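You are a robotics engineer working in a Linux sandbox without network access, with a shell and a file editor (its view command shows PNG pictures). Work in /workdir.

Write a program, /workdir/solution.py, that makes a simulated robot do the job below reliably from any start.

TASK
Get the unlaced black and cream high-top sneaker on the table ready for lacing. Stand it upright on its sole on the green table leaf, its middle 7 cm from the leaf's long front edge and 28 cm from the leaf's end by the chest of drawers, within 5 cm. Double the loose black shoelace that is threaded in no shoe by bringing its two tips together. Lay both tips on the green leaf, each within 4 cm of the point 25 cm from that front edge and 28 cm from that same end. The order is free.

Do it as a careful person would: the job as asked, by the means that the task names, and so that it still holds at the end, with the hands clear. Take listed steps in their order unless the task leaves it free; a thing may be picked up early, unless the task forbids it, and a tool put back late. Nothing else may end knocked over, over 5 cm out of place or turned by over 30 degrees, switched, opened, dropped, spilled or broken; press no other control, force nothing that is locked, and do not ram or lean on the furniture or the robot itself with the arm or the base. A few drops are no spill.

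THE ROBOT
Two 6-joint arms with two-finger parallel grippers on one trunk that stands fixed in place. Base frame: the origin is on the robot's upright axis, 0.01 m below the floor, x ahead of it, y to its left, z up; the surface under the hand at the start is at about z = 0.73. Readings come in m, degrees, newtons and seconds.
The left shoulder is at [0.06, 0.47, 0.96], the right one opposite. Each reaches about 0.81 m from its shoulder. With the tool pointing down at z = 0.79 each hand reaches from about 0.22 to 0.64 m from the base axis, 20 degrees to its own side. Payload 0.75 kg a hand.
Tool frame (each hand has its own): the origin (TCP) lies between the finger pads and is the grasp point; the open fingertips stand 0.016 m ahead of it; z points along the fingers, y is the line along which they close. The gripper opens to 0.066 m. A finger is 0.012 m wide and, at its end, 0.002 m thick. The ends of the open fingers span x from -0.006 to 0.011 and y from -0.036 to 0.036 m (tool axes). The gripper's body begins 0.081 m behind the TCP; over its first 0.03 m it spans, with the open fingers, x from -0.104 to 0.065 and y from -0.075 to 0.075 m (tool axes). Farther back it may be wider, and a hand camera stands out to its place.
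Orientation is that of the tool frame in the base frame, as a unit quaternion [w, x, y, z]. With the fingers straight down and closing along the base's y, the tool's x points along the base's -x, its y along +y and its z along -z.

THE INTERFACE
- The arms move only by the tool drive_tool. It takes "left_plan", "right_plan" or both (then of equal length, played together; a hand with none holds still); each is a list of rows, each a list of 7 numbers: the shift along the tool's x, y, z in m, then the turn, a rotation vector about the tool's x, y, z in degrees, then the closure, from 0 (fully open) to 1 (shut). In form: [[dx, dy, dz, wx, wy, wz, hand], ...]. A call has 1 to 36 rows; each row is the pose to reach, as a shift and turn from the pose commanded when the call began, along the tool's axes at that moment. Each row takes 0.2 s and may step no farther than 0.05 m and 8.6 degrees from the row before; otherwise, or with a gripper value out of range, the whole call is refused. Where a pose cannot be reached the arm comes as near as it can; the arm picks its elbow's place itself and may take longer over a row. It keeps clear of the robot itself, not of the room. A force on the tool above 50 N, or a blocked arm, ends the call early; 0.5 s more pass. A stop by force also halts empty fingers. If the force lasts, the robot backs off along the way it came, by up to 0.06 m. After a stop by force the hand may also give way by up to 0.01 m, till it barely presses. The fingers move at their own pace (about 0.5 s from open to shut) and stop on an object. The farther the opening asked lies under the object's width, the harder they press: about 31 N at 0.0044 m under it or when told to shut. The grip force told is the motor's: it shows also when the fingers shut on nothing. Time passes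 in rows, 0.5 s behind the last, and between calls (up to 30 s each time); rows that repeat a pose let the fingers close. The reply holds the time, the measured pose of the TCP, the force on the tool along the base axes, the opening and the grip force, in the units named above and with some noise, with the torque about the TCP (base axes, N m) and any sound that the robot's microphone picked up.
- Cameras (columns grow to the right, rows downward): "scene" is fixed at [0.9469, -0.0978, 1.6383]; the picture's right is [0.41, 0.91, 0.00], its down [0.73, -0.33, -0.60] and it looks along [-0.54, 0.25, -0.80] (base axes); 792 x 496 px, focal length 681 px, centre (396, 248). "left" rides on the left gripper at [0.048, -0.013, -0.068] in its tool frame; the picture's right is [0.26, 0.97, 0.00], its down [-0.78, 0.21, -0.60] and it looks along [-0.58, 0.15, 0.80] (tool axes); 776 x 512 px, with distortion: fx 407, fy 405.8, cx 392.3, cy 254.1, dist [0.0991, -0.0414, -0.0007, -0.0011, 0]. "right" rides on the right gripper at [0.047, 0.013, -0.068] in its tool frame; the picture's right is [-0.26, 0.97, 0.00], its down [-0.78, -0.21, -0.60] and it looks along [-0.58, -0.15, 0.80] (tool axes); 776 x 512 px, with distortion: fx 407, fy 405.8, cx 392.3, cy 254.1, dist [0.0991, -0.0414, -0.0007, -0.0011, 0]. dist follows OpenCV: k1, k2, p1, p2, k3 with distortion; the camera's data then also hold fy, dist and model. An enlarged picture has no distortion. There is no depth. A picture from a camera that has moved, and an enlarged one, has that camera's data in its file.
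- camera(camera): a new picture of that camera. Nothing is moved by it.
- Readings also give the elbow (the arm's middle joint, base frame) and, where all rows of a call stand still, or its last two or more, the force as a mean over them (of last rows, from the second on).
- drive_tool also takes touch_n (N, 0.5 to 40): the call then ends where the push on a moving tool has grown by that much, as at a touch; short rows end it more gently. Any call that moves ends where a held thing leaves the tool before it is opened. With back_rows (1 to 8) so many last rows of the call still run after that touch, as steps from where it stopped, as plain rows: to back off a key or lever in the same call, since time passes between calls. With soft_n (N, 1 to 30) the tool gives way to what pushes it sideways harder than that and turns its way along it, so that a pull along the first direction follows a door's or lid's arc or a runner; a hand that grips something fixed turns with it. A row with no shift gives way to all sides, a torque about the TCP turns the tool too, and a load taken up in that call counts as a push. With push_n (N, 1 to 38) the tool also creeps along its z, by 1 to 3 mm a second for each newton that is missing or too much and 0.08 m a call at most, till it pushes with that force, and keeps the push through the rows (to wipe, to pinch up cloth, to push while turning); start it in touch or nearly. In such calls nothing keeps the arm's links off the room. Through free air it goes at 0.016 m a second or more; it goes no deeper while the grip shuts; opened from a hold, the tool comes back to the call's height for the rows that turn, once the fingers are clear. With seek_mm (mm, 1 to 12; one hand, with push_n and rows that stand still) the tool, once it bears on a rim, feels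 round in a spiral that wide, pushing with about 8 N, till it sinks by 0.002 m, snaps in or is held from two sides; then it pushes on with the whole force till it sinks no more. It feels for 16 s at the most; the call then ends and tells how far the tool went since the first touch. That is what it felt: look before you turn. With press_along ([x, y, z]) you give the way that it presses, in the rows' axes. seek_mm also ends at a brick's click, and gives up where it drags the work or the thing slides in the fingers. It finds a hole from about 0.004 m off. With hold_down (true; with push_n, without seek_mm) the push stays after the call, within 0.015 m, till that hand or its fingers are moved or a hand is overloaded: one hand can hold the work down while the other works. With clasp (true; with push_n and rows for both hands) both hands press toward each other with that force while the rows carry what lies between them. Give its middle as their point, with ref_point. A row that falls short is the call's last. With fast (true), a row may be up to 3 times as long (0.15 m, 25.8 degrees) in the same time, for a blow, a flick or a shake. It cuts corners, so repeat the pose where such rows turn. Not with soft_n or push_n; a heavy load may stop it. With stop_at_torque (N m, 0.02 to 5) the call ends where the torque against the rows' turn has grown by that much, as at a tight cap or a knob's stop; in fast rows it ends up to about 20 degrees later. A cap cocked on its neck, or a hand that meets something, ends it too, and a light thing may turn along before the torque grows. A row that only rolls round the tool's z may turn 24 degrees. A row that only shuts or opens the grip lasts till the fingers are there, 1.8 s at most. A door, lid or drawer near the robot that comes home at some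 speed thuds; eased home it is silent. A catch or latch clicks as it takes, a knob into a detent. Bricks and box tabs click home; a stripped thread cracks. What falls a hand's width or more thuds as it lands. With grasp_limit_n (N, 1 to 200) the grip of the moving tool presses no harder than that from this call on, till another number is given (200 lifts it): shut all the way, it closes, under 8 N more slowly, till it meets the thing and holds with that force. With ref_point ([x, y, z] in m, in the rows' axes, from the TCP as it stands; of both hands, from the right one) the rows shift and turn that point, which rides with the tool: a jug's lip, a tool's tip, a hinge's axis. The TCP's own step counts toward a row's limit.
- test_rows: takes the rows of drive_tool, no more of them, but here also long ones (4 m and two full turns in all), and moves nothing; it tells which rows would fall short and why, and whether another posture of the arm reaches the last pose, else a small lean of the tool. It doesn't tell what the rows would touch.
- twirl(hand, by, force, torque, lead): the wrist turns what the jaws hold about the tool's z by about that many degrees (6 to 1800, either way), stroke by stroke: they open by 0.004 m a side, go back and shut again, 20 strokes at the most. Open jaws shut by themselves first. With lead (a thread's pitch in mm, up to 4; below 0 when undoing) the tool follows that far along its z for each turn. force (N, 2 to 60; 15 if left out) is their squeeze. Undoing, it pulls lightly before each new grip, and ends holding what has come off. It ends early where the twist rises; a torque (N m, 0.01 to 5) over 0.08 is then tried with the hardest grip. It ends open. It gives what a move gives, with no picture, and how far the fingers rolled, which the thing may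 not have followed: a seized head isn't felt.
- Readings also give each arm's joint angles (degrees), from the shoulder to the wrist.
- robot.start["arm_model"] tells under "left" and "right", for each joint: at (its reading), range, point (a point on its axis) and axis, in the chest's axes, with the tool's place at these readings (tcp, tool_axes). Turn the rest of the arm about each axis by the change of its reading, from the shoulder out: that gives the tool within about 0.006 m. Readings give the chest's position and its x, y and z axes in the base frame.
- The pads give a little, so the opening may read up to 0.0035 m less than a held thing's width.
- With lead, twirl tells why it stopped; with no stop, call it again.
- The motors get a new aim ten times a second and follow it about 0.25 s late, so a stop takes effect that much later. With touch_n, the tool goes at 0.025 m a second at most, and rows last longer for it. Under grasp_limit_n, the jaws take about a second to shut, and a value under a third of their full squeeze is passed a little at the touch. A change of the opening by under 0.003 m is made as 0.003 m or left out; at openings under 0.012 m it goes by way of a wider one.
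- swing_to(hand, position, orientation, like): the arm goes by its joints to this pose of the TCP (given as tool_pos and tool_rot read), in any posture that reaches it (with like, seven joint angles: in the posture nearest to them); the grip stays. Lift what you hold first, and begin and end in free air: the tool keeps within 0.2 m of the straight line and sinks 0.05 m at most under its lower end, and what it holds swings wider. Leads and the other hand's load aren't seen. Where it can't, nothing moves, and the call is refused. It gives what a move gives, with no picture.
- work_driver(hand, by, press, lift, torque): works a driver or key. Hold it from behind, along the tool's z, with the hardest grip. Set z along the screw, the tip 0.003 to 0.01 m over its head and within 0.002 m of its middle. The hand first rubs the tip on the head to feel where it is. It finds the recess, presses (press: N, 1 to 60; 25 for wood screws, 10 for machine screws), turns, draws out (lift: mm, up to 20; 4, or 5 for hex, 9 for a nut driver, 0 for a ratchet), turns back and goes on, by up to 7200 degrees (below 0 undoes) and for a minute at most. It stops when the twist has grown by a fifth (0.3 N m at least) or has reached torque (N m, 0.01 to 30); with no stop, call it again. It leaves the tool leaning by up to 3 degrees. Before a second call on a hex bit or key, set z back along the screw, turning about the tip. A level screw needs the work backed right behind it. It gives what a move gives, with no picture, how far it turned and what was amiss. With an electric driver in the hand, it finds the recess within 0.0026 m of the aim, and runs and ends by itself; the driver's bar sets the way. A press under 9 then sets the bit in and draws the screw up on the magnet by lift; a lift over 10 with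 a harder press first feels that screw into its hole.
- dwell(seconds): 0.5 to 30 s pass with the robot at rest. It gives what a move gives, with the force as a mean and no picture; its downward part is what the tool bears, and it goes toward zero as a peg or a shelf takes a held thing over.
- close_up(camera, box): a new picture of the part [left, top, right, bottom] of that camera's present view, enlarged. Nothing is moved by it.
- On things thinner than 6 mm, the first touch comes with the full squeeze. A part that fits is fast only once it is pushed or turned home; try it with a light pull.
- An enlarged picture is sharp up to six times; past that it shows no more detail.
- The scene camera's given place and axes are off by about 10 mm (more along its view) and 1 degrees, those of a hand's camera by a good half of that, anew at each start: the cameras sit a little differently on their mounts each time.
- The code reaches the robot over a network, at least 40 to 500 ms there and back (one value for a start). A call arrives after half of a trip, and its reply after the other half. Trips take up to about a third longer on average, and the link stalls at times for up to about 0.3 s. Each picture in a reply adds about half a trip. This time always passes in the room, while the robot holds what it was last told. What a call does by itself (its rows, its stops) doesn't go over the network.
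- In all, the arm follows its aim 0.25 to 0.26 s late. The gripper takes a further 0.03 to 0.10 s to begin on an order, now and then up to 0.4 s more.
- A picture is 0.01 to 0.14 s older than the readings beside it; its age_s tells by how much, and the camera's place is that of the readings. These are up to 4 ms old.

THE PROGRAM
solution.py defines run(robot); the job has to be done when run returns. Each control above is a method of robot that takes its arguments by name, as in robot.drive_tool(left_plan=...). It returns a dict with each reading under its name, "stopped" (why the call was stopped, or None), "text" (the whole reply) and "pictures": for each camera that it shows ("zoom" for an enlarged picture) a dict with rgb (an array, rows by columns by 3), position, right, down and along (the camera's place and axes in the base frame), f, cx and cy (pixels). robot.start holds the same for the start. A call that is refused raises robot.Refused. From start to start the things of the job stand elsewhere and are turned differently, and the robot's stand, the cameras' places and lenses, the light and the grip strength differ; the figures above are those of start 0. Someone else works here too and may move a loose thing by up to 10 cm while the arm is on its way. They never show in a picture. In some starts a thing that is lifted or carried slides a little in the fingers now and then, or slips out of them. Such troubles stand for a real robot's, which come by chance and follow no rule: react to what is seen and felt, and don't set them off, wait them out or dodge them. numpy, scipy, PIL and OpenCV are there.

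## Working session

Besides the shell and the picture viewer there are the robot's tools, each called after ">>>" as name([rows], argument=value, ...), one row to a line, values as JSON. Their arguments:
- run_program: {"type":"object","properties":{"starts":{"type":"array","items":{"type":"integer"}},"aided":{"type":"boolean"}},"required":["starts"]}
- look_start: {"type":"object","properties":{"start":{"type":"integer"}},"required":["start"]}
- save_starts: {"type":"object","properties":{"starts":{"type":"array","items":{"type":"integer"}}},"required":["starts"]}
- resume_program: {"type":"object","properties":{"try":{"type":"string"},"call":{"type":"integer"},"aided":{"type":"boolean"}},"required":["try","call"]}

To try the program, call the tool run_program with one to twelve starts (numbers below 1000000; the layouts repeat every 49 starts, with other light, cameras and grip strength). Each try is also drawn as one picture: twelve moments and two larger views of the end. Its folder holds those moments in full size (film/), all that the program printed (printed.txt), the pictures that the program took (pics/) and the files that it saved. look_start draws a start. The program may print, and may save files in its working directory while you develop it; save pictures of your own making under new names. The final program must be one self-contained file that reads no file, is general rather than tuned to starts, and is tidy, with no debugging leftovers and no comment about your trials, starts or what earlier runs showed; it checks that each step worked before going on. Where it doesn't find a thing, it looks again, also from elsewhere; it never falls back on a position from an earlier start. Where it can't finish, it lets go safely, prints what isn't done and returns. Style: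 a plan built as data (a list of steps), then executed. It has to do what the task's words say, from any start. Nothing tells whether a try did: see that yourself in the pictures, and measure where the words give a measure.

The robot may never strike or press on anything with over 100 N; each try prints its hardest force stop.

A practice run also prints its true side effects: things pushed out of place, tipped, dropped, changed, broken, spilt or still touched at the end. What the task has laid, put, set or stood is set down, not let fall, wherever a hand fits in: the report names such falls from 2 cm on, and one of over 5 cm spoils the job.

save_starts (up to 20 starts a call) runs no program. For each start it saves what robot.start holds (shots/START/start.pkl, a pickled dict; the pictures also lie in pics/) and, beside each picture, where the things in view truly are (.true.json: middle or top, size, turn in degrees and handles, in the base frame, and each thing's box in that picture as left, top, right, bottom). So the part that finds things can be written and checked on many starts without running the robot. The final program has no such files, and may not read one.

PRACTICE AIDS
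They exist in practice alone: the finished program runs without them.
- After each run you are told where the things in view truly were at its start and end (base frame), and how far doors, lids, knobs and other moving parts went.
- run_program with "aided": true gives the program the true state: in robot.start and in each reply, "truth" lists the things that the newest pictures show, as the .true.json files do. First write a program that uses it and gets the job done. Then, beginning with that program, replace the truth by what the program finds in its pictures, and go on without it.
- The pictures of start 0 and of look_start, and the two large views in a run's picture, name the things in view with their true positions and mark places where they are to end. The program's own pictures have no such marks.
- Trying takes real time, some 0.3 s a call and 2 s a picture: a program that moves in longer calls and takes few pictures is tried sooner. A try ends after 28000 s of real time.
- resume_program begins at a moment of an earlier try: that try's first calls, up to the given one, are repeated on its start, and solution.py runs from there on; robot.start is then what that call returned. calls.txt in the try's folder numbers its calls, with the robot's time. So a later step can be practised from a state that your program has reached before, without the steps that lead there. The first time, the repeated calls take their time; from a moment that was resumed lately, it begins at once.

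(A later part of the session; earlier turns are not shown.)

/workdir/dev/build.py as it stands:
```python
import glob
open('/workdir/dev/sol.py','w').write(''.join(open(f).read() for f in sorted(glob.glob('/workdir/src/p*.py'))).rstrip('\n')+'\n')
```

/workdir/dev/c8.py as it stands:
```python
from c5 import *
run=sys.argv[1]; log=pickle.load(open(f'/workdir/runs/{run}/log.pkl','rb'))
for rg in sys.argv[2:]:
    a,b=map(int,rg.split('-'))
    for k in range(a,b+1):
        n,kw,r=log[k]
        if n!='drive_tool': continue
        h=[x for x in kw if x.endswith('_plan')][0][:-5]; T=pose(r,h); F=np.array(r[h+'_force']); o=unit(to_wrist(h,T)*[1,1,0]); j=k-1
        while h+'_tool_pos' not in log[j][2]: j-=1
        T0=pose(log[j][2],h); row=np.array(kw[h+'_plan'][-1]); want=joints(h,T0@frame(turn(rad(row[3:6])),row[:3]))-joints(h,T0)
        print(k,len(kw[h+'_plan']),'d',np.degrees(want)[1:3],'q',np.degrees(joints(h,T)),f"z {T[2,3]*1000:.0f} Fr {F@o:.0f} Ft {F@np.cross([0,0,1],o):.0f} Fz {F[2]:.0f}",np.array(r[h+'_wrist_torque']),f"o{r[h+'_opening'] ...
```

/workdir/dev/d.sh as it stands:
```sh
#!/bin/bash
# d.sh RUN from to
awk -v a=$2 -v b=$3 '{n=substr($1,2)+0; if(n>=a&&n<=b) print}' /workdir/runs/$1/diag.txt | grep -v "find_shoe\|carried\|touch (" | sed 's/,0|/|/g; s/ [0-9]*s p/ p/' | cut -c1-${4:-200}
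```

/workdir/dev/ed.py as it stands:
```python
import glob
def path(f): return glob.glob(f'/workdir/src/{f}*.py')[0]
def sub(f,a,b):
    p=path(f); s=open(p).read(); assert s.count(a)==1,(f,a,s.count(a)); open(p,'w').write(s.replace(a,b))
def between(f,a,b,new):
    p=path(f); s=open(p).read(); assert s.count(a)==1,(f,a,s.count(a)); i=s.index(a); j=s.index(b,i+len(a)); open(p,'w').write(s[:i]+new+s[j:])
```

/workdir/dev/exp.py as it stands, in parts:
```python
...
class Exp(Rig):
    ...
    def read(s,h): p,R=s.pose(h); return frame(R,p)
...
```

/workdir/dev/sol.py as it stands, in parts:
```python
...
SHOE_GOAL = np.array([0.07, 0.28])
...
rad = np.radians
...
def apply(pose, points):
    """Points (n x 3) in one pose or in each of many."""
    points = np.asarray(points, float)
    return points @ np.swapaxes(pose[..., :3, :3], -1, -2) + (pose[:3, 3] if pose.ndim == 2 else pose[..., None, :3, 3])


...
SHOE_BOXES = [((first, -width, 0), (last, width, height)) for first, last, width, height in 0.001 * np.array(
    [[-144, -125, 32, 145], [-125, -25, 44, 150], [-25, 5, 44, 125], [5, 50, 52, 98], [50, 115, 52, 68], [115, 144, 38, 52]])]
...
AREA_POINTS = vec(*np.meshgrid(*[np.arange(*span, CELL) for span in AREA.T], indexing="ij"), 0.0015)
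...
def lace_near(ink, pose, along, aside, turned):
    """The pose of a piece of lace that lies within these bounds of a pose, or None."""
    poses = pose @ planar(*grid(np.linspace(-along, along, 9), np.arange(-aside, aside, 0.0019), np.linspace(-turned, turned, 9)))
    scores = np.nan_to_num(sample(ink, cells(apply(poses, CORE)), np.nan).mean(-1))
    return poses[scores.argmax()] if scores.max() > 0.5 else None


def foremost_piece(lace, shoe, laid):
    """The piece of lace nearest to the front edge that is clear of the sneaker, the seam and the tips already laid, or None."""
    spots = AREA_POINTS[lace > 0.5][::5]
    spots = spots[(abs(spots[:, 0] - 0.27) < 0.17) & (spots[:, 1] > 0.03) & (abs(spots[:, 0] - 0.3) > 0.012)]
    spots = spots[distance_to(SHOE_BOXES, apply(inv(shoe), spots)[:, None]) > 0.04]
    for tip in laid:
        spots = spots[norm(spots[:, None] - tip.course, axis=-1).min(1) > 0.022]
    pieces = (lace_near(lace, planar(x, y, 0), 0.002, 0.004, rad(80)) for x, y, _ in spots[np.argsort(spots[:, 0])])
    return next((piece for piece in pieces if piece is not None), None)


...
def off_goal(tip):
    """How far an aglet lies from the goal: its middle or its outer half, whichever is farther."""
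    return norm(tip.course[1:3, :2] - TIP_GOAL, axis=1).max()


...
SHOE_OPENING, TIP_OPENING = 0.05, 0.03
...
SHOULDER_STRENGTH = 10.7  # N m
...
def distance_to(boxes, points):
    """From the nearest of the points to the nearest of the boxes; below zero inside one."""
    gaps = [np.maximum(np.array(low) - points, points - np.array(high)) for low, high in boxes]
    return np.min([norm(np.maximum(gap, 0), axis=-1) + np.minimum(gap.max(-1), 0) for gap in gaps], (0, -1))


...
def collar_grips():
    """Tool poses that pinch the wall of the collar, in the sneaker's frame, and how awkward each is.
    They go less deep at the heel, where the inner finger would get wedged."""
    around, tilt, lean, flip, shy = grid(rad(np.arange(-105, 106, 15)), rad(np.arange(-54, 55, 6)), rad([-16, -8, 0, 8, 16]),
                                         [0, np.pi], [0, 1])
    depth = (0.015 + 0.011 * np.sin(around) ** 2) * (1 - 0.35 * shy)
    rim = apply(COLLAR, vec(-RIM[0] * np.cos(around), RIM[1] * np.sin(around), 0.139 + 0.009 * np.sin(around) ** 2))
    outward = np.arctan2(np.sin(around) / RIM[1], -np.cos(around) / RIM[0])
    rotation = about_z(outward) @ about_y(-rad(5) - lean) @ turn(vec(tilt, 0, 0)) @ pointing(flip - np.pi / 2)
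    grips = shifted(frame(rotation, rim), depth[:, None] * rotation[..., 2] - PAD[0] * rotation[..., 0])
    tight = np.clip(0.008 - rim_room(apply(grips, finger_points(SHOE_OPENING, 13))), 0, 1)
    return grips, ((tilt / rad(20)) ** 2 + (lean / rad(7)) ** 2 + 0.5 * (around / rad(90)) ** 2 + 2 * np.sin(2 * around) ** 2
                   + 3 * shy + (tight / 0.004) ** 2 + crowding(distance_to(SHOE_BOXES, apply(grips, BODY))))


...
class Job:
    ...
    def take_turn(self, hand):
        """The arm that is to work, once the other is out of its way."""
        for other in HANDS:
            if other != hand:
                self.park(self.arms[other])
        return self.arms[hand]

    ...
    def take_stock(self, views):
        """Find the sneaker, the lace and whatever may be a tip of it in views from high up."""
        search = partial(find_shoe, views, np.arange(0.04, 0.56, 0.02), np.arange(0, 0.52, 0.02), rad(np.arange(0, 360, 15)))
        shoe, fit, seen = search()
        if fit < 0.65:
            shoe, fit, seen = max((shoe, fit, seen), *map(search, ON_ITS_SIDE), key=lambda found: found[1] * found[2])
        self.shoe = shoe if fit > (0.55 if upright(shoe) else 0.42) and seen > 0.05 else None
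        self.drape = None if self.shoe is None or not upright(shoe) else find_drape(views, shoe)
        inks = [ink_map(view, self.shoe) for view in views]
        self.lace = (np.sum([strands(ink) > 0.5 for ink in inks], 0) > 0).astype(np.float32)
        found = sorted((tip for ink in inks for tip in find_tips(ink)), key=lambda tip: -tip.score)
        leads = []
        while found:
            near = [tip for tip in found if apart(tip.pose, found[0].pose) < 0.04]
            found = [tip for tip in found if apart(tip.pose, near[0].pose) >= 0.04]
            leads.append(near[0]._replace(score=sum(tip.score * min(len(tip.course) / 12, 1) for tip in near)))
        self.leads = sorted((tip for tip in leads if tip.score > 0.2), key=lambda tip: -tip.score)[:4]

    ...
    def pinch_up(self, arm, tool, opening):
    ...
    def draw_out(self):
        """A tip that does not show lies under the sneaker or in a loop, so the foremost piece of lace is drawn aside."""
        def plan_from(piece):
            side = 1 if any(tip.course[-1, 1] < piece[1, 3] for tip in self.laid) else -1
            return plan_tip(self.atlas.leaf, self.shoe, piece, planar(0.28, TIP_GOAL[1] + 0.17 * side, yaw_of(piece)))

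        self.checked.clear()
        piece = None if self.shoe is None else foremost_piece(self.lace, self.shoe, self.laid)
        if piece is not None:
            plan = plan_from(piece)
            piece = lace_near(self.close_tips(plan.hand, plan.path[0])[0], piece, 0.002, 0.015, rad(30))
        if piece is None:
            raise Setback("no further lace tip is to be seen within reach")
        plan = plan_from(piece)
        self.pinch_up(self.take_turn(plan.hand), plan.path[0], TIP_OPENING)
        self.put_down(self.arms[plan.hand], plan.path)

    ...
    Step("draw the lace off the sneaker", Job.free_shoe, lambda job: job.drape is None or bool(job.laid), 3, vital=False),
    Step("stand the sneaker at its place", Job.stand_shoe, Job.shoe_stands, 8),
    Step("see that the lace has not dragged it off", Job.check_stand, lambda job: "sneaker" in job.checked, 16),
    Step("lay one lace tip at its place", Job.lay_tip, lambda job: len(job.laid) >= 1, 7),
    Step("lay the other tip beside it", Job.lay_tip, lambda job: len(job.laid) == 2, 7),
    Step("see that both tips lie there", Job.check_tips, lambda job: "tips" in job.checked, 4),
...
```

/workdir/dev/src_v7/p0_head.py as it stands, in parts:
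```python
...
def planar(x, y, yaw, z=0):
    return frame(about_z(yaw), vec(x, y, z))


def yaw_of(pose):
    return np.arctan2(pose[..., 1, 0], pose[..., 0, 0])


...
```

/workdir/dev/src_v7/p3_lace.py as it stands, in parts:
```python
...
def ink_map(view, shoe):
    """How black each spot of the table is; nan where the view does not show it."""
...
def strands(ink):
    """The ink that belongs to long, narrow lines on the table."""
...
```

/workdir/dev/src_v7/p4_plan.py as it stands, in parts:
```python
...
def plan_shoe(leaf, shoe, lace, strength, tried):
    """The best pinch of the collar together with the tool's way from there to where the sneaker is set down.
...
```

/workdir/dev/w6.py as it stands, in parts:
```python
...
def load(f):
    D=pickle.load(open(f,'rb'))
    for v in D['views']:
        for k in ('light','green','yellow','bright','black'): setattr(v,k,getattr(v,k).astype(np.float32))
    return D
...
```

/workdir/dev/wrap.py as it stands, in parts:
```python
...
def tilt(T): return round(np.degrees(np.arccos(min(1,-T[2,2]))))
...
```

View /workdir/dev/out/a.png

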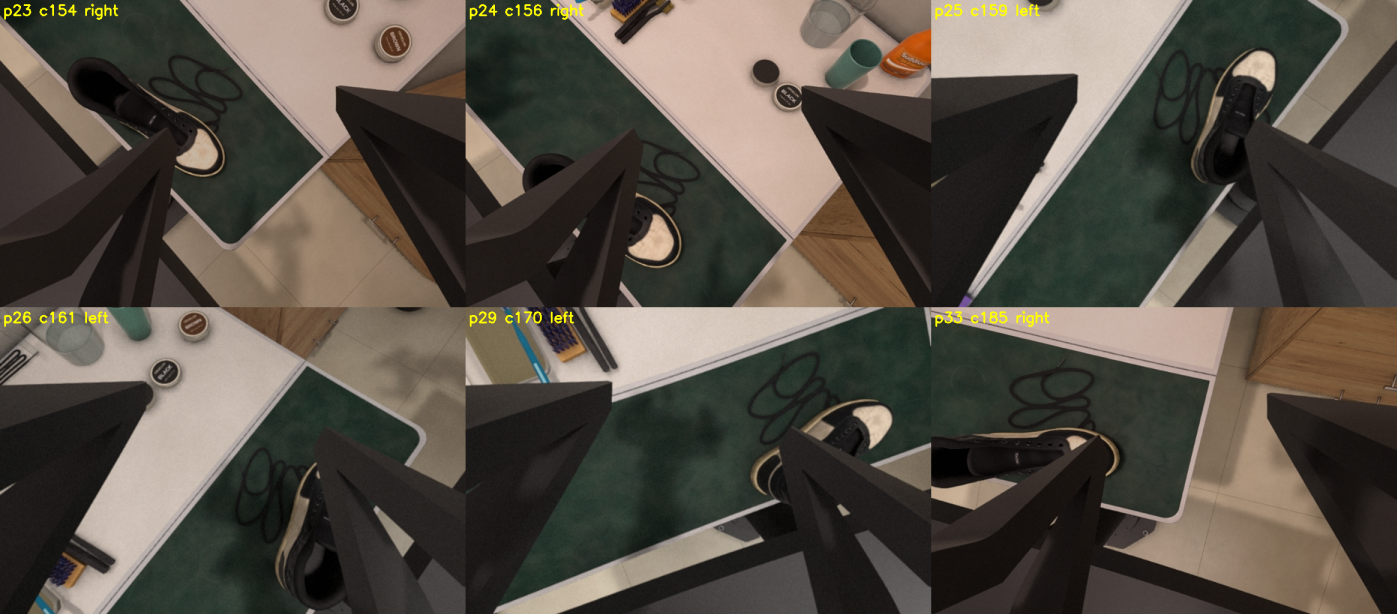

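```bash
cd /workdir/dev; cat > c20.py <<'E'
import re,glob,sys,numpy as np
pose=r'\((-?\d+),(-?\d+),(-?\d+)\|(-?\d+)\)'
rows=[]
for d in sorted(sum([glob.glob(f'/workdir/runs/{a}_*') for a in sys.argv[1:]],[])):
    L=open(d+'/diag.txt').read().split('\n'); cur=None; tips=None
    for l in L:
        if 'stock shoe' in l:
            t=[tuple(map(int,m[:2])) for m in re.findall(pose,l.split('true')[-1])]
            if cur and 'z1' in cur:
                mv=[min([np.hypot(a[0]-b[0],a[1]-b[1]) for b in t] or [-1]) for a in tips or []]
                rows.append((cur['around'],f"{d[-10:]:>10} ar{cur['around']:4.0f} tt{cur['tt']:3} o{cur['o0']:5.1f}>{cur['o1']:4.1f} dz{cur['z1']-76:3} t{cur['t']:3} tips moved {[int(m) for m in mv]} n{len(t)}"))
            cur=None; tips=t
        if 'plan_shoe' in l and 'SETB' not in l: cur=dict(tt=int(re.search(pose+r' (\d+)',l).group(5)))
        if cur is None: continue
        if ' grip ' in l: cur['tool']=list(map(int,re.search(pose,l).groups()))
        if 'peek pinch' in l and re.search(pose,l):
            s=list(map(int,re.search(pose,l).groups())); cur['o0']=float(l.split(' o')[-1]); cur['around']=abs((cur['tool'][3]-s[3])%180-90)
        if 'peek carried' in l and re.search(pose,l) and 'o0' in cur:
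            m=re.search(pose+r't(\d+)',l); cur['z1']=int(m.group(3)); cur['t']=int(m.group(5)); cur['o1']=float(l.split(' o')[-1])
for _,r in sorted(rows): print(r)
E
python3 c20.py 040 041 042 045
```

```text
_start4900 ar   0 tt  8 o 20.0>19.7 dz 35 t  2 tips moved [0, 0] n2
start93471 ar   0 tt  8 o 21.7>21.2 dz 37 t  3 tips moved [0, 1] n2
tart112740 ar   0 tt  8 o 23.2>22.6 dz 31 t  2 tips moved [0] n2
tart117627 ar   0 tt  5 o 20.7>20.7 dz 34 t  2 tips moved [0] n2
tart137231 ar   0 tt 19 o 22.0>18.2 dz 26 t 10 tips moved [0, 0] n2
start58821 ar   1 tt 13 o 20.1>19.7 dz 29 t  2 tips moved [0, 0] n2
tart102927 ar   1 tt  8 o 20.8>20.5 dz 35 t  2 tips moved [0] n2
tart107828 ar   1 tt  8 o 22.3>22.0 dz 35 t  4 tips moved [0, 0] n2
tart112740 ar   1 tt  8 o 21.2>20.8 dz 29 t  2 tips moved [0, 7] n2
tart122528 ar   1 tt  8 o 19.4>17.7 dz 33 t  6 tips moved [0, 0] n2
tart132330 ar   1 tt  8 o 21.6>21.6 dz 32 t  4 tips moved [0] n2
tart151934 ar   1 tt  8 o 21.1>20.8 dz 28 t  1 tips moved [0, 0] n2
tart161738 ar   1 tt 24 o 28.1>20.6 dz 22 t  9 tips moved [0, 0] n2
start88520 ar   2 tt  8 o 19.8>19.4 dz 33 t  3 tips moved [0, 0] n2
tart122528 ar   2 tt  5 o 22.3>21.7 dz 31 t  3 tips moved [1, 0] n2
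start68718 ar   3 tt  8 o 20.0>19.1 dz 45 t  6 tips moved [0, 5] n2
start78619 ar   3 tt  8 o 22.1>21.8 dz 30 t  0 tips moved [0, 0] n2
tart142132 ar   3 tt  8 o 19.9>19.9 dz 27 t  1 tips moved [0, 0] n2
start63768 ar   4 tt  8 o 21.2>20.4 dz 33 t  1 tips moved [0, 0] n2
start93471 ar   4 tt  8 o 20.0>19.9 dz 38 t  2 tips moved [1, 28] n2
tart137231 ar   4 tt  8 o 22.0>20.5 dz 29 t  2 tips moved [0, 0] n2
40_start27 ar   5 tt  5 o 20.4>20.2 dz 41 t  3 tips moved [0] n2
41_start27 ar   6 tt  5 o 19.5>19.4 dz 32 t  2 tips moved [0, 223] n2
tart156836 ar   7 tt  8 o 22.7>22.4 dz 29 t  1 tips moved [0, 0] n2
start73669 ar  80 tt 13 o 10.6>10.0 dz 17 t 10 tips moved [0] n2
tart107828 ar  80 tt 13 o 10.8>10.1 dz 21 t  5 tips moved [260] n1
start93471 ar  81 tt 13 o 11.1>10.3 dz 20 t  5 tips moved [] n2
start93471 ar  81 tt 13 o 12.0>11.4 dz 19 t  4 tips moved [7, 91] n2
tart112740 ar  81 tt 30 o 17.0>15.0 dz  6 t  6 tips moved [0] n1
start98421 ar  82 tt 13 o 11.8>10.6 dz 24 t  5 tips moved [0, 0] n2
tart127440 ar  82 tt 19 o 11.8>11.5 dz 12 t  5 tips moved [0, 0] n2
tart102927 ar  84 tt  8 o 11.8>11.5 dz 38 t  0 tips moved [0, 306] n2
tart107828 ar  84 tt 24 o 14.8>13.3 dz 11 t  7 tips moved [104] n2
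tart112740 ar  84 tt 19 o 13.3>11.6 dz 16 t 10 tips moved [0, 0] n2
start83570 ar  85 tt 24 o 14.7>13.8 dz 11 t  8 tips moved [0, 0] n2
tart107828 ar  85 tt 24 o 14.0>13.0 dz 11 t  7 tips moved [] n2
tart112740 ar  85 tt 24 o 14.0>12.1 dz 14 t  9 tips moved [0] n1
tart147033 ar  85 tt 24 o 13.5>12.0 dz 17 t 10 tips moved [0, 145] n2
41_start40 ar  87 tt  8 o 11.7>10.6 dz 38 t  4 tips moved [5] n2
tart102927 ar  88 tt  8 o 11.2>10.9 dz 31 t  5 tips moved [0] n2
```

```bash
cd /workdir/dev; cat w6.py; ls sv | wc -l; ls sv | head -80 | tr '\n' ' '; ls
```

```text
import glob
from wrap import *
def load(f):
    D=pickle.load(open(f,'rb'))
    for v in D['views']:
        for k in ('light','green','yellow','bright','black'): setattr(v,k,getattr(v,k).astype(np.float32))
    return D
def band(v,shoe,side):
    x=np.arange(-0.12,0.131,0.001); z=np.arange(-0.01,0.05,0.001)[::-1]
    w,h,m,p=shoe_section(x)
    pts=vec(x[None],(m+side*w)[None],z[:,None])
    return sample(v.known(v.light),v.pixels(apply(shoe,pts.reshape(-1,3))).reshape(len(z),len(x),2),np.nan)
if __name__=='__main__':
    rows=[]
    for f in sorted(glob.glob('sv/*.pkl')):
        D=load(f); shoe=D['shoe']; out=[]
        for k,ts in enumerate(D['tips']):
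            for t in ts:
                if not any(apart(t.pose,l.pose)<0.04 for l in D['leads'][:2]): continue
                c=apply(inv(shoe),t.course); d=norm(c[-1]-SOLE_,axis=1).min() if (SOLE_:=FINE_SKIN.points*[1,1,0]) is not None else 0
                if d<0.05: out.append(f'v{k}({c[-1,0]*1000:.0f},{c[-1,1]*1000:.0f})d{d*1000:.0f}h{np.degrees(bearing(c[-1]-c[-4])):.0f}n{len(c)}')
        s=int(f.split('start')[1][:-4])
        if out or s%49 in (27,28,40): print(f[3:6],s,s%49,*out)
        if s%49 in (27,28,40,17):
            side=np.sign(-shoe[0,1])
            rows.append(np.hstack([np.pad(np.nan_to_num(band(v,shoe,side),nan=0.5),2) for v in D['views']]))
    cv2.imwrite('out/a.png',np.clip(np.vstack(rows)*60,0,255))
84
025_start17.pkl 025_start2.pkl 025_start21.pkl 025_start3.pkl 025_start32.pkl 025_start33.pkl 025_start36.pkl 025_start4.pkl 025_start45.pkl 025_start47.pkl 025_start7.pkl 025_start9.pkl 026_start0.pkl 026_start11.pkl 026_start12.pkl 026_start13.pkl 026_start14.pkl 026_start32.pkl 026_start33.pkl 026_start45.pkl 026_start5.pkl 026_start6.pkl 026_start8.pkl 026_start9.pkl 028_start15.pkl 028_start16.pkl 028_start19.pkl 028_start20.pkl 028_start22.pkl 028_start23.pkl 028_start25.pkl 028_start26.pkl 028_start27.pkl 028_start29.pkl 028_start32.pkl 028_start33.pkl 029_start16.pkl 029_start30.pkl 029_start31.pkl 029_start34.pkl 029_start37.pkl 029_start38.pkl 029_start39.pkl 029_start40.pkl 029_start42.pkl 029_start43.pkl 029_start44.pkl 029_start46.pkl 030_start10006.pkl 030_start1030.pkl 030_start11042.pkl 030_start2011.pkl 030_start3013.pkl 030_start37.pkl 030_start4053.pkl 030_start5045.pkl 030_start6026.pkl 030_start7010.pkl 030_start8040.pkl 030_start9023.pkl 031_start14706.pkl 031_start19608.pkl 031_start24509.pkl 031_start29411.pkl 031_start34312.pkl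 031_start39213.pkl 031_start44114.pkl 031_start4900.pkl 031_start49015.pkl 031_start53918.pkl 031_start58821.pkl 031_start9805.pkl 040_start27.pkl 040_start37.pkl 040_start4900.pkl 040_start58821.pkl 040_start63768.pkl 040_start68718.pkl 040_start73669.pkl 040_start78619.pkl __pycache__
atlas.py
build.py
c1.py
c10.py
c11.py
c12.py
c13.py
c14.py
c15.py
c16.py
c17.py
c18.py
c2.py
c20.py
c3.py
c4.py
c5.py
c6.py
c7.py
c8.py
c9.py
carve.py
d.sh
e1.py
e2.py
e3.py
e4.py
ed.py
exp.py
fingerfit.py
k0.py
k1.py
k10.py
k11.py
k2.py
k3.py
k4.py
k5.py
k6.py
k7.py
k8.py
k9.py
kin.py
m0.py
m1.py
m2.py
m3.py
m4.py
m5.py
moves.txt
out
rep.py
rig.py
shape.npy
sheet.py
show.py
sol.py
sol_old.py
src_v1
src_v2
src_v3
src_v4
src_v5
src_v6
src_v7
stats.py
stub.py
sv
t2.py
t3.py
t4.py
t5.py
t6.py
t7.py
t8.py
t_reg.py
truth.py
u1.py
u10.py
u2.py
u3.py
u4.py
u5.py
u6.py
u7.py
u8.py
u9.py
v1.py
v2.py
vis.py
w1.py
w2.py
w3.py
w4.py
w5.py
w6.py
w7.py
w8.py
w9.py
wrap.py
x0.py
x1.py
```

```bash
cd /workdir/dev; export OMP_NUM_THREADS=1; cat > c21.py <<'E'
import glob,sys
from wrap import *
from w6 import load
extra=float(sys.argv[1])
g0=sol.collar_grips
def g():
    G,a=g0(); return G,a+extra*G[:,1,1]**2
sol.collar_grips=g
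seen=set(); out=[]
for f in sorted(glob.glob('sv/*.pkl')):
    s=int(f.split('start')[1][:-4])%49
    if s in seen: continue
    seen.add(s); D=load(f); shoe=D['shoe']; leaf=D['leaf']
    lace=D.get('lace')
    if lace is None: lace=(np.sum([strands(ink_map(v,shoe))>0.5 for v in D['views']],0)>0).astype(np.float32)
    seq=[]
    for k in range(4):
        p=sol.plan_shoe(leaf,shoe,lace,SHOULDER_STRENGTH,[])
        grip=inv(shoe)@p.path[0]; new=p.path[-1]@inv(grip)
        seq.append(f"{p.hand[0]}{'SH'[int(abs(grip[1,1])<0.6)]}{'w' if p.swing else ''}{tilt(p.path[0])}/{p.cost:.0f}")
        shoe=planar(new[0,3],new[1,3],yaw_of(new))
        if norm(shoe[:2,3]-SHOE_GOAL)<0.04: break
    out.append((s,' '.join(seq)))
pickle.dump(sorted(out),open(f'out/c21_{sys.argv[1]}.pkl','wb'))
E
(python3 c21.py 0 & python3 c21.py 4; wait; python3 c21.py 8 & python3 c21.py 14; wait); python3 -c "
import pickle
A=[pickle.load(open(f'out/c21_{e}.pkl','rb')) for e in (0,4,8,14)]
for r in zip(*A):
    if 'S' in r[0][1]: print(r[0][0],*[f'{x[1]:28}' if i==0 or x[1].translate({ord(c):0 for c in ''})!=r[i-1][1] else ' '*28 for i,x in enumerate(r)],sep=' | ')
print(len(A[0]))"
```

```text
Traceback (most recent call last):
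  File "/workdir/dev/c21.py", line 18, in <module>
    p=sol.plan_shoe(leaf,shoe,lace,SHOULDER_STRENGTH,[])
  File "/workdir/dev/sol.py", line 923, in plan_shoe
    straight, options = list(straight_ways(leaf, shoe, lace)), []
                        ~~~~^^^^^^^^^^^^^^^^^^^^^^^^^^^^^^^^^
  File "/workdir/dev/sol.py", line 893, in straight_ways
    [*shoe_places(leaf, lace), *halfway], (-1, 0, 1), (-0.1, 0, 0.08), ((0, 1), (0.2, 0.8), (0.4, 0.9), (0, 0.6))):
    ^^^^^^^^^^^^^^^^^^^^^^^^^^^^^^^^^^^^
  File "/workdir/dev/sol.py", line 883, in shoe_places
    trodden = sample(lace, cells(apply(poses, FINE_SKIN.points[::3] * [1.03, 1.15, 0]))).mean(-1)
              ~~~~~~^^^^^^^^^^^^^^^^^^^^^^^^^^^^^^^^^^^^^^^^^^^^^^^^^^^^^^^^^^^^^^^^^^^^
  File "/workdir/dev/sol.py", line 219, in sample
    values = cv2.remap(image, padded, None, cv2.INTER_LINEAR, borderValue=outside)
cv2.error: OpenCV(4.12.0) :-1: error: (-5:Bad argument) in function 'remap'
> Overload resolution failed:
>  - src data type = bool is not supported
>  - Expected Ptr<cv::UMat> for argument 'src'

Traceback (most recent call last):
  File "/workdir/dev/c21.py", line 18, in <module>
    p=sol.plan_shoe(leaf,shoe,lace,SHOULDER_STRENGTH,[])
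  File "/workdir/dev/sol.py", line 923, in plan_shoe
    straight, options = list(straight_ways(leaf, shoe, lace)), []
                        ~~~~^^^^^^^^^^^^^^^^^^^^^^^^^^^^^^^^^
  File "/workdir/dev/sol.py", line 893, in straight_ways
    [*shoe_places(leaf, lace), *halfway], (-1, 0, 1), (-0.1, 0, 0.08), ((0, 1), (0.2, 0.8), (0.4, 0.9), (0, 0.6))):
    ^^^^^^^^^^^^^^^^^^^^^^^^^^^^^^^^^^^^
  File "/workdir/dev/sol.py", line 883, in shoe_places
    trodden = sample(lace, cells(apply(poses, FINE_SKIN.points[::3] * [1.03, 1.15, 0]))).mean(-1)
              ~~~~~~^^^^^^^^^^^^^^^^^^^^^^^^^^^^^^^^^^^^^^^^^^^^^^^^^^^^^^^^^^^^^^^^^^^^
  File "/workdir/dev/sol.py", line 219, in sample
    values = cv2.remap(image, padded, None, cv2.INTER_LINEAR, borderValue=outside)
cv2.error: OpenCV(4.12.0) :-1: error: (-5:Bad argument) in function 'remap'
> Overload resolution failed:
>  - src data type = bool is not supported
>  - Expected Ptr<cv::UMat> for argument 'src'

Traceback (most recent call last):
  File "/workdir/dev/c21.py", line 18, in <module>
    p=sol.plan_shoe(leaf,shoe,lace,SHOULDER_STRENGTH,[])
  File "/workdir/dev/sol.py", line 923, in plan_shoe
    straight, options = list(straight_ways(leaf, shoe, lace)), []
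                        ~~~~^^^^^^^^^^^^^^^^^^^^^^^^^^^^^^^^^
  File "/workdir/dev/sol.py", line 893, in straight_ways
    [*shoe_places(leaf, lace), *halfway], (-1, 0, 1), (-0.1, 0, 0.08), ((0, 1), (0.2, 0.8), (0.4, 0.9), (0, 0.6))):
    ^^^^^^^^^^^^^^^^^^^^^^^^^^^^^^^^^^^^
  File "/workdir/dev/sol.py", line 883, in shoe_places
    trodden = sample(lace, cells(apply(poses, FINE_SKIN.points[::3] * [1.03, 1.15, 0]))).mean(-1)
              ~~~~~~^^^^^^^^^^^^^^^^^^^^^^^^^^^^^^^^^^^^^^^^^^^^^^^^^^^^^^^^^^^^^^^^^^^^
  File "/workdir/dev/sol.py", line 219, in sample
    values = cv2.remap(image, padded, None, cv2.INTER_LINEAR, borderValue=outside)
cv2.error: OpenCV(4.12.0) :-1: error: (-5:Bad argument) in function 'remap'
> Overload resolution failed:
>  - src data type = bool is not supported
>  - Expected Ptr<cv::UMat> for argument 'src'

Traceback (most recent call last):
  File "/workdir/dev/c21.py", line 18, in <module>
    p=sol.plan_shoe(leaf,shoe,lace,SHOULDER_STRENGTH,[])
  File "/workdir/dev/sol.py", line 923, in plan_shoe
    straight, options = list(straight_ways(leaf, shoe, lace)), []
                        ~~~~^^^^^^^^^^^^^^^^^^^^^^^^^^^^^^^^^
  File "/workdir/dev/sol.py", line 893, in straight_ways
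    [*shoe_places(leaf, lace), *halfway], (-1, 0, 1), (-0.1, 0, 0.08), ((0, 1), (0.2, 0.8), (0.4, 0.9), (0, 0.6))):
    ^^^^^^^^^^^^^^^^^^^^^^^^^^^^^^^^^^^^
  File "/workdir/dev/sol.py", line 883, in shoe_places
    trodden = sample(lace, cells(apply(poses, FINE_SKIN.points[::3] * [1.03, 1.15, 0]))).mean(-1)
              ~~~~~~^^^^^^^^^^^^^^^^^^^^^^^^^^^^^^^^^^^^^^^^^^^^^^^^^^^^^^^^^^^^^^^^^^^^
  File "/workdir/dev/sol.py", line 219, in sample
    values = cv2.remap(image, padded, None, cv2.INTER_LINEAR, borderValue=outside)
cv2.error: OpenCV(4.12.0) :-1: error: (-5:Bad argument) in function 'remap'
> Overload resolution failed:
>  - src data type = bool is not supported
>  - Expected Ptr<cv::UMat> for argument 'src'

Traceback (most recent call last):
  File "<string>", line 3, in <module>
    A=[pickle.load(open(f'out/c21_{e}.pkl','rb')) for e in (0,4,8,14)]
                   ~~~~^^^^^^^^^^^^^^^^^^^^^^^^^
FileNotFoundError: [Errno 2] No such file or directory: 'out/c21_0.pkl'
```

```bash
cd /workdir/dev; export OMP_NUM_THREADS=1; sed -i 's/^    seq=\[\]/    seq=[]; lace=lace.astype(np.float32)/' c21.py
(python3 c21.py 0 & python3 c21.py 4; wait; python3 c21.py 8 & python3 c21.py 14; wait) 2>&1 | tail -5; cat > c22.py <<'E'
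import pickle,sys
A=[pickle.load(open(f'out/c21_{e}.pkl','rb')) for e in sys.argv[1:]]
for r in zip(*A):
    if any('S' in x[1] for x in r): print(r[0][0],*[f'{x[1]:22}' for x in r],sep=' | ')
print(len(A[0]))
E
python3 c22.py 0 4 8 14
```

```text
1 | rSw30/12 lH5/1         | rSw30/16 lH5/1         | rSw30/20 lH5/1         | rSw30/26 lH5/1        
2 | rSw13/7 lH8/1          | rHw19/9 lH8/1          | rHw18/9 lH8/1          | rHw18/9 lH8/1         
5 | lSw30/9 rS13/5         | lSw30/13 rH8/2         | lSw30/17 rH8/2         | lHw36/20 rH8/2        
6 | rSw24/9 lH8/3          | rSw24/13 lH8/3         | lHw36/16 rHw8/6 lH8/3  | lHw36/16 rHw8/6 lH8/3 
7 | rSw48/18 lH8/0         | rSw48/22 lH8/0         | rSw48/26 lH8/0         | rSw48/32 lH8/0        
9 | rSw18/9 lH8/0          | rHw24/9 lH8/0          | rHw24/9 lH8/0          | rHw24/9 lH8/0         
10 | lHw19/7 rS8/4          | lHw19/7 rH13/5         | lHw19/7 rH13/5         | lHw19/7 rH13/5        
11 | lSw55/35 rH5/1         | lSw55/38 rH5/1         | lSw55/41 rH5/1         | lSw55/46 rH5/1        
17 | lSw42/14 rH8/0         | lSw42/18 rH8/0         | lSw42/22 rH8/0         | lSw42/28 rH8/0        
18 | rHw24/12 lS19/5        | rHw24/12 lH14/7        | rHw24/12 lH14/7        | rHw24/12 lH14/7       
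19 | lSw42/17 rH8/0         | rHw42/20 lH13/2        | rHw42/20 lH13/2        | rHw48/20 lH13/2       
20 | lSw36/13 rH8/0         | lSw36/17 rH8/0         | lSw36/21 rH8/0         | lSw36/27 rH8/0        
22 | rHw24/10 lS13/2        | rHw24/10 lH14/3        | rHw24/10 lH14/3        | rHw24/10 lH14/3       
23 | rSw24/9 lH13/1         | rHw24/11 lH13/1        | rHw24/11 lH13/1        | rHw16/11 lH13/1       
25 | rHw13/6 lS13/4         | rHw13/6 lH13/5         | rHw13/6 lH13/5         | rHw13/6 lH13/5        
26 | rSw24/8 lH8/1          | lHw24/9 rH13/5         | lHw24/9 rH13/5         | lHw24/9 rH13/5        
28 | rHw19/8 lS13/4         | rHw19/8 lH13/4         | rHw19/8 lH13/4         | rHw19/8 lH13/4        
29 | rHw37/16 lS13/2        | rHw37/17 lH14/4        | rHw37/17 lH14/4        | rHw37/18 lH14/4       
30 | rSw30/11 lH8/0         | rSw30/14 lH8/0         | lHw36/17 rH8/2         | lHw36/17 rH8/2        
35 | lHw19/9 rS13/3         | lHw19/9 rH14/6         | lHw19/9 rH14/6         | lHw19/9 rH14/6        
36 | rSw48/18 lH8/0         | rSw42/22 lH8/0         | rSw42/26 lH8/0         | lHw55/32 rH5/1        
37 | rSw19/8 lH8/0          | rHw24/9 lH8/0          | rHw24/9 lH8/0          | rHw24/9 lH8/0         
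40 | rHw13/7 lS24/4         | rHw13/7 lH5/4          | rHw13/7 lH5/4          | rHw13/7 lH5/4         
42 | rHw19/7 lS13/2         | rHw19/7 lH8/3          | rHw19/7 lH8/3          | rHw19/7 lH8/3         
48 | rSw36/11 lH8/1         | rSw36/15 lH8/1         | rSw36/19 lH8/1         | rSw36/25 lH8/1        
48
```

```bash
cd /workdir/dev; export OMP_NUM_THREADS=1; ./d.sh 045_start132330 155 200 170; awk '$1>=164 && $1<=177' ../runs/045_start132330/moves.txt; python3 c8.py 045_start132330 171-175 | cut -c1-220; echo; ./d.sh 045_start161738 14 150 150; awk '$1>=76 && $1<=93' ../runs/045_start161738/moves.txt
```

```text
[160 p22] stock shoe (77,270|-89) true (81,270,76|-89)t0 leads (241,297|-41)1.6 (170,119|-65)1.2 true (244,296,1|-39)t0 (173,118,1|-67)t3
[160 p22] plan_tip right 1.2 (170,119,18|-68) 16 -> (254,279,17|-152) 12
[164 p23]   tips (170,119|-68)0.78/42 (242,295|-40)0.30/5 true (244,296,1|-39)t0 (173,118,1|-67)t3
[164 p23] plan_tip right 1.2 (170,119,18|-68) 16 -> (254,279,17|-156) 12
[174 p23] grip SETBACK the right hand was stopped: stopped in row 1 (right hand): the force o
[174 p23] PRINT lay the other tip beside it: the right hand was stopped: stopped in row 1 (right hand): the force on the tool 
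[191 p27] stock shoe (77,270|-89) true (81,270,76|-89)t0 leads (165,117|-60)1.4 (242,297|-39)1.2 true (244,296,1|-39)t0 (168,116,1|-64)t3
[191 p27] plan_tip right 1.2 (170,119,18|-68) 16 -> (254,279,17|-156) 12
[196 p28]   tips (165,117|-62)0.82/40 true (244,296,1|-39)t0 (168,116,1|-64)t3
[196 p28] plan_tip right 1.2 (165,118,18|-62) 16 -> (254,279,17|-153) 12
166 r err [-1.  0.  1.] F 7 z 78 elb 94 o29.8 travel
167 r err [-0. -2. -1.] F 7 z 42 elb 95 o29.8 reach
168 r err [ 0.  0. -1.] F 7 z 29 elb 95 o29.8 touch_down
169 r err [-0.  1.  0.] F 15 z 23 elb 94 o29.8 touch_down
170 r err [1. 1. 1.] F 4 z 19 elb 94 o29.8 touch_down
171 r err [1. 1. 5.] F 18 z 18 elb 95 o30.2 touch_down
172 r err [1. 1. 5.] F 24 z 18 elb 95 o30.7 touch_down
175 r err [-0. -0.  5.] F 22 z 18 elb 96 o1.7 touch_down
176 r err [0. 0. 5.] F 34 z 18 elb 96 o1.7 touch_down
171 1 d [0.6 0.6] q [ 38.5  46.2  94.5  28.3  37.1 -94.2] z 749 Fr 8 Ft -1 Fz 16 [-0.4  0.6  0.3] o30.2  
172 1 d [ 0.7 -0. ] q [ 38.5  46.1  94.8  28.7  36.6 -94.4] z 749 Fr 4 Ft -4 Fz 23 [-0.6  0.7  0.4] o30.7  
173 1 d [-0.8  0.3] q [ 38.5  45.9  95.1  28.9  36.2 -94.7] z 749 Fr 6 Ft -4 Fz 17 [-0.5  0.6  0.3] o30.2  
174 3 d [0. 0.] q [ 38.8  45.7  95.7  28.7  37.2 -94.2] z 749 Fr -3 Ft 1 Fz -0 [ 0.  -0.4 -0.1] o7.9 in row 1  he force on the to
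175 2 d [ 1.5 -0.4] q [ 38.6  45.7  95.7  29.2  37.2 -94.8] z 749 Fr -15 Ft -1 Fz 16 [-0.3 -0.   0.1] o1.7  

[14 p4] stock shoe (404,195|87) true (398,193,76|86)t0 leads (216,505|-73)1.3 (278,53|-133)0.5 true (215,502,1|-75)t1 (251,30,1|-131)t0
[14 p4] plan_shoe right 4.3 (401,72,124|-5) 24 -> (78,157,124|-1) 24
[27 p6] grip right 0.0281 (403,76,131|-6) [-14.  -8.   7.]
[27 p6]    peek pinch (407,190,77|83)t2 o28.1
[64 p10] stock shoe (123,280|63) true (120,280,77|62)t1 leads (217,504|-76)1.2 (293,25|-85)0.5 true (215,502,2|-76)t1 (251,30,1|-130)t0
[64 p10] plan_shoe right 0.3 (65,169,124|-27) 8 -> (74,155,124|1) 8
[78 p12] grip right 0.0221 (63,174,124|-29) [2. 3. 7.]
[78 p12]    peek pinch (116,279,77|62)t1 o22.1
[92 p12] drive SETBACK the right hand was stopped: stopped in row 1 (right hand): the held th
[92 p12] carry SETBACK the right hand was stopped: stopped in row 1 (right hand): the held th
[92 p12] PRINT stand the sneaker at its place: the right hand was stopped: stopped in row 1 (right hand): the held thing left
[108 p16] stock shoe (86,287|85) true (83,287,76|85)t0 leads (216,505|-75)1.3 true (214,502,2|-76)t1 (251,30,1|-130)t0
[108 p16] plan_tip left 2.1 (217,504,16|105) 0 -> (250,294,17|143) 18
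[112 p17]   tips (216,506|-74)0.86/14 true (214,502,2|-76)t1 (251,30,1|-130)t0
[112 p17] plan_tip left 2.2 (217,505,16|106) 0 -> (248,293,18|92) 18
[122 p17] grip left 0.0017 (219,504,16|106) [-9.  5. 13.]
[146 p18]   tips (251,284|-75)0.43/16 true (248,286,4|-79)t7 (252,27,1|-124)t0
[146 p18] sorted goal (250,289|-72) laid (251,284|-75) leads
76 r err [-0. -1.  1.] F 7 z 134 elb 90 o49.6 reach
77 r err [ 2. -0.  2.] F 9 z 126 elb 91 o49.8 reach
79 r err [ -2.  -2. -12.] F 15 z 138 elb 91 o21.6 carry
80 r err [-0.  0.  1.] F 19 z 150 elb 91 o21.6 carry
81 r err [-2.  0.  0.] F 12 z 150 elb 91 o21.4 convey
82 r err [1. 2. 2.] F 17 z 152 elb 91 o21.4 convey
83 r err [-1. -2. -2.] F 14 z 148 elb 92 o21.4 convey
84 r err [-0. -0. -2.] F 20 z 148 elb 92 o21.4 convey
85 r err [ 0. -0.  1.] F 20 z 151 elb 93 o21.4 convey
86 r err [0. 1. 1.] F 14 z 151 elb 93 o21.4 convey
87 r err [-0. -1. -1.] F 21 z 148 elb 93 o21.4 convey
88 r err [-1.  0.  0.] F 21 z 150 elb 93 o21.4 convey
89 r err [ 0. -0.  0.] F 22 z 150 elb 94 o21.4 convey
90 r err [ 1.  0. -0.] F 20 z 150 elb 94 o21.4 convey
91 r err [1. 1. 5.] F 16 z 155 elb 95 o23.3 convey
```

```bash
cd /workdir/dev; export OMP_NUM_THREADS=1; PYTHONPATH=. python3 - <<'E'
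from ed import sub
sub('p4','''    They go less deep at the heel, where the inner finger would get wedged."""''','''    They go less deep at the heel, where the inner finger would get wedged. From a pinch of the side the toe hangs down."""''')
sub('p4','''0.5 * (around / rad(90)) ** 2 + 2''','''4.5 * np.sin(around) ** 2 + 2''')
sub('p3','''def foremost_piece(lace, shoe, laid):
    """The piece of lace nearest to the front edge that is clear of the sneaker, the seam and the tips already laid, or None."""
    spots = AREA_POINTS[lace > 0.5][::5]
    spots = spots[(abs(spots[:, 0] - 0.27) < 0.17) & (spots[:, 1] > 0.03) & (abs(spots[:, 0] - 0.3) > 0.012)]
    spots = spots[distance_to(SHOE_BOXES, apply(inv(shoe), spots)[:, None]) > 0.04]
    for tip in laid:
        spots = spots[norm(spots[:, None] - tip.course, axis=-1).min(1) > 0.022]
    pieces = (lace_near(lace, planar(x, y, 0), 0.002, 0.004, rad(80)) for x, y, _ in spots[np.argsort(spots[:, 0])])
    return next((piece for piece in pieces if piece is not None), None)
''','''def piece_by(shoe, lace, laid):
    """A piece of the strand that comes nearest to the sneaker, clear of it, of the seam and of the tips already laid; or None."""
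    spots = AREA_POINTS[lace > 0.5][::5]
    spots = spots[(abs(spots[:, 0] - 0.27) < 0.17) & (spots[:, 1] > 0.03) & (abs(spots[:, 0] - 0.3) > 0.012)]
    for tip in laid:
        spots = spots[norm(spots[:, None] - tip.course[:15], axis=-1).min(1) > 0.022]
    if not len(spots):
        return None
    gaps = distance_to(SHOE_BOXES, apply(inv(shoe), spots)[:, None])
    clear = sorted(spots[gaps > 0.04], key=lambda spot: norm(spot - spots[gaps.argmin()]))
    pieces = (lace_near(lace, planar(x, y, 0), 0.002, 0.004, rad(80)) for x, y, _ in clear)
    return next((piece for piece in pieces if piece is not None), None)
''')
sub('p6','''so the foremost piece of lace is drawn aside."""''','''so the lace by the sneaker is drawn aside."""''')
sub('p6','''foremost_piece(self.lace, self.shoe, self.laid)''','''piece_by(self.shoe, self.lace, self.laid)''')
sub('p6','''        plan = plan_from(piece)
        self.pinch_up(self.take_turn(plan.hand), plan.path[0], TIP_OPENING)
''','''        plan, self.laid = plan_from(piece), []
        self.pinch_up(self.take_turn(plan.hand), plan.path[0], TIP_OPENING)
''')
sub('p6','''        """Find the sneaker, the lace and whatever may be a tip of it in views from high up."""''','''        """Find the sneaker, the lace and whatever may be a tip of it in views from high up.
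        Of two clear tips the one nearer to the goal comes first, since the other's lace might cover it."""''')
sub('p6','''key=lambda tip: -tip.score)[:4]''','''key=lambda tip: off_goal(tip) - min(tip.score, 0.7))[:4]''')
sub('p6','''lambda job: len(job.laid) >= 1, 7)''','''lambda job: len(job.laid) >= 1, 10)''')
sub('p6','''lambda job: len(job.laid) == 2, 7)''','''lambda job: len(job.laid) == 2, 10)''')
sub('p6','''in job.checked, 16)''','''in job.checked, 24)''')
sub('p6','''Job.shoe_stands, 8)''','''Job.shoe_stands, 10)''')
E
python3 build.py; awk 'length>135' sol.py | wc -l; python3 c21.py 0.0 2>&1 | tail -3; python3 - <<'E'
import pickle
A=[pickle.load(open(f'out/c21_{e}.pkl','rb')) for e in ('0','0.0')]
print('; '.join(f'{r[0][0]}: {r[1][1]}' for r in zip(*A)))
E
```

```text
0
0: lH8/1; 1: rSw30/16 lH5/1; 2: rHw19/9 lH8/1; 3: rH8/1; 4: rH13/1; 5: lSw30/13 rH8/2; 6: rSw24/13 lH8/3; 7: rSw48/22 lH8/0; 8: rH24/5; 9: rHw24/9 lH8/0; 10: lHw19/7 rH13/5; 11: lSw55/38 rH5/1; 12: lHw19/8 rH8/2; 13: rH18/4; 14: lH12/3; 15: rH19/2; 16: lHw13/7 rH8/1; 17: lSw42/18 rH8/0; 18: rHw24/12 lH14/7; 19: rHw42/19 lH13/2; 20: lSw36/17 rH8/0; 21: lH13/2; 22: rHw24/10 lH14/3; 23: rHw24/10 lH13/1; 24: rH19/2; 25: rHw13/6 lH13/5; 26: lHw24/9 rH13/5; 27: lHw13/6 rH5/3; 28: rHw19/8 lH13/4; 29: rHw37/17 lH14/4; 30: rSw30/14 lH8/0; 31: rH19/2; 32: lHw13/7 rH8/2; 33: lHw18/8 rH8/3; 34: rH8/0; 35: lHw19/9 rH14/6; 36: rSw42/22 lH8/0; 37: rHw24/9 lH8/0; 38: rH24/4; 39: lH24/7; 40: rHw13/7 lH5/4; 42: rHw19/7 lH8/3; 43: lH13/2; 44: rH19/2; 45: rH18/5; 46: lH18/6; 47: rH18/5; 48: rSw36/15 lH8/1
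```

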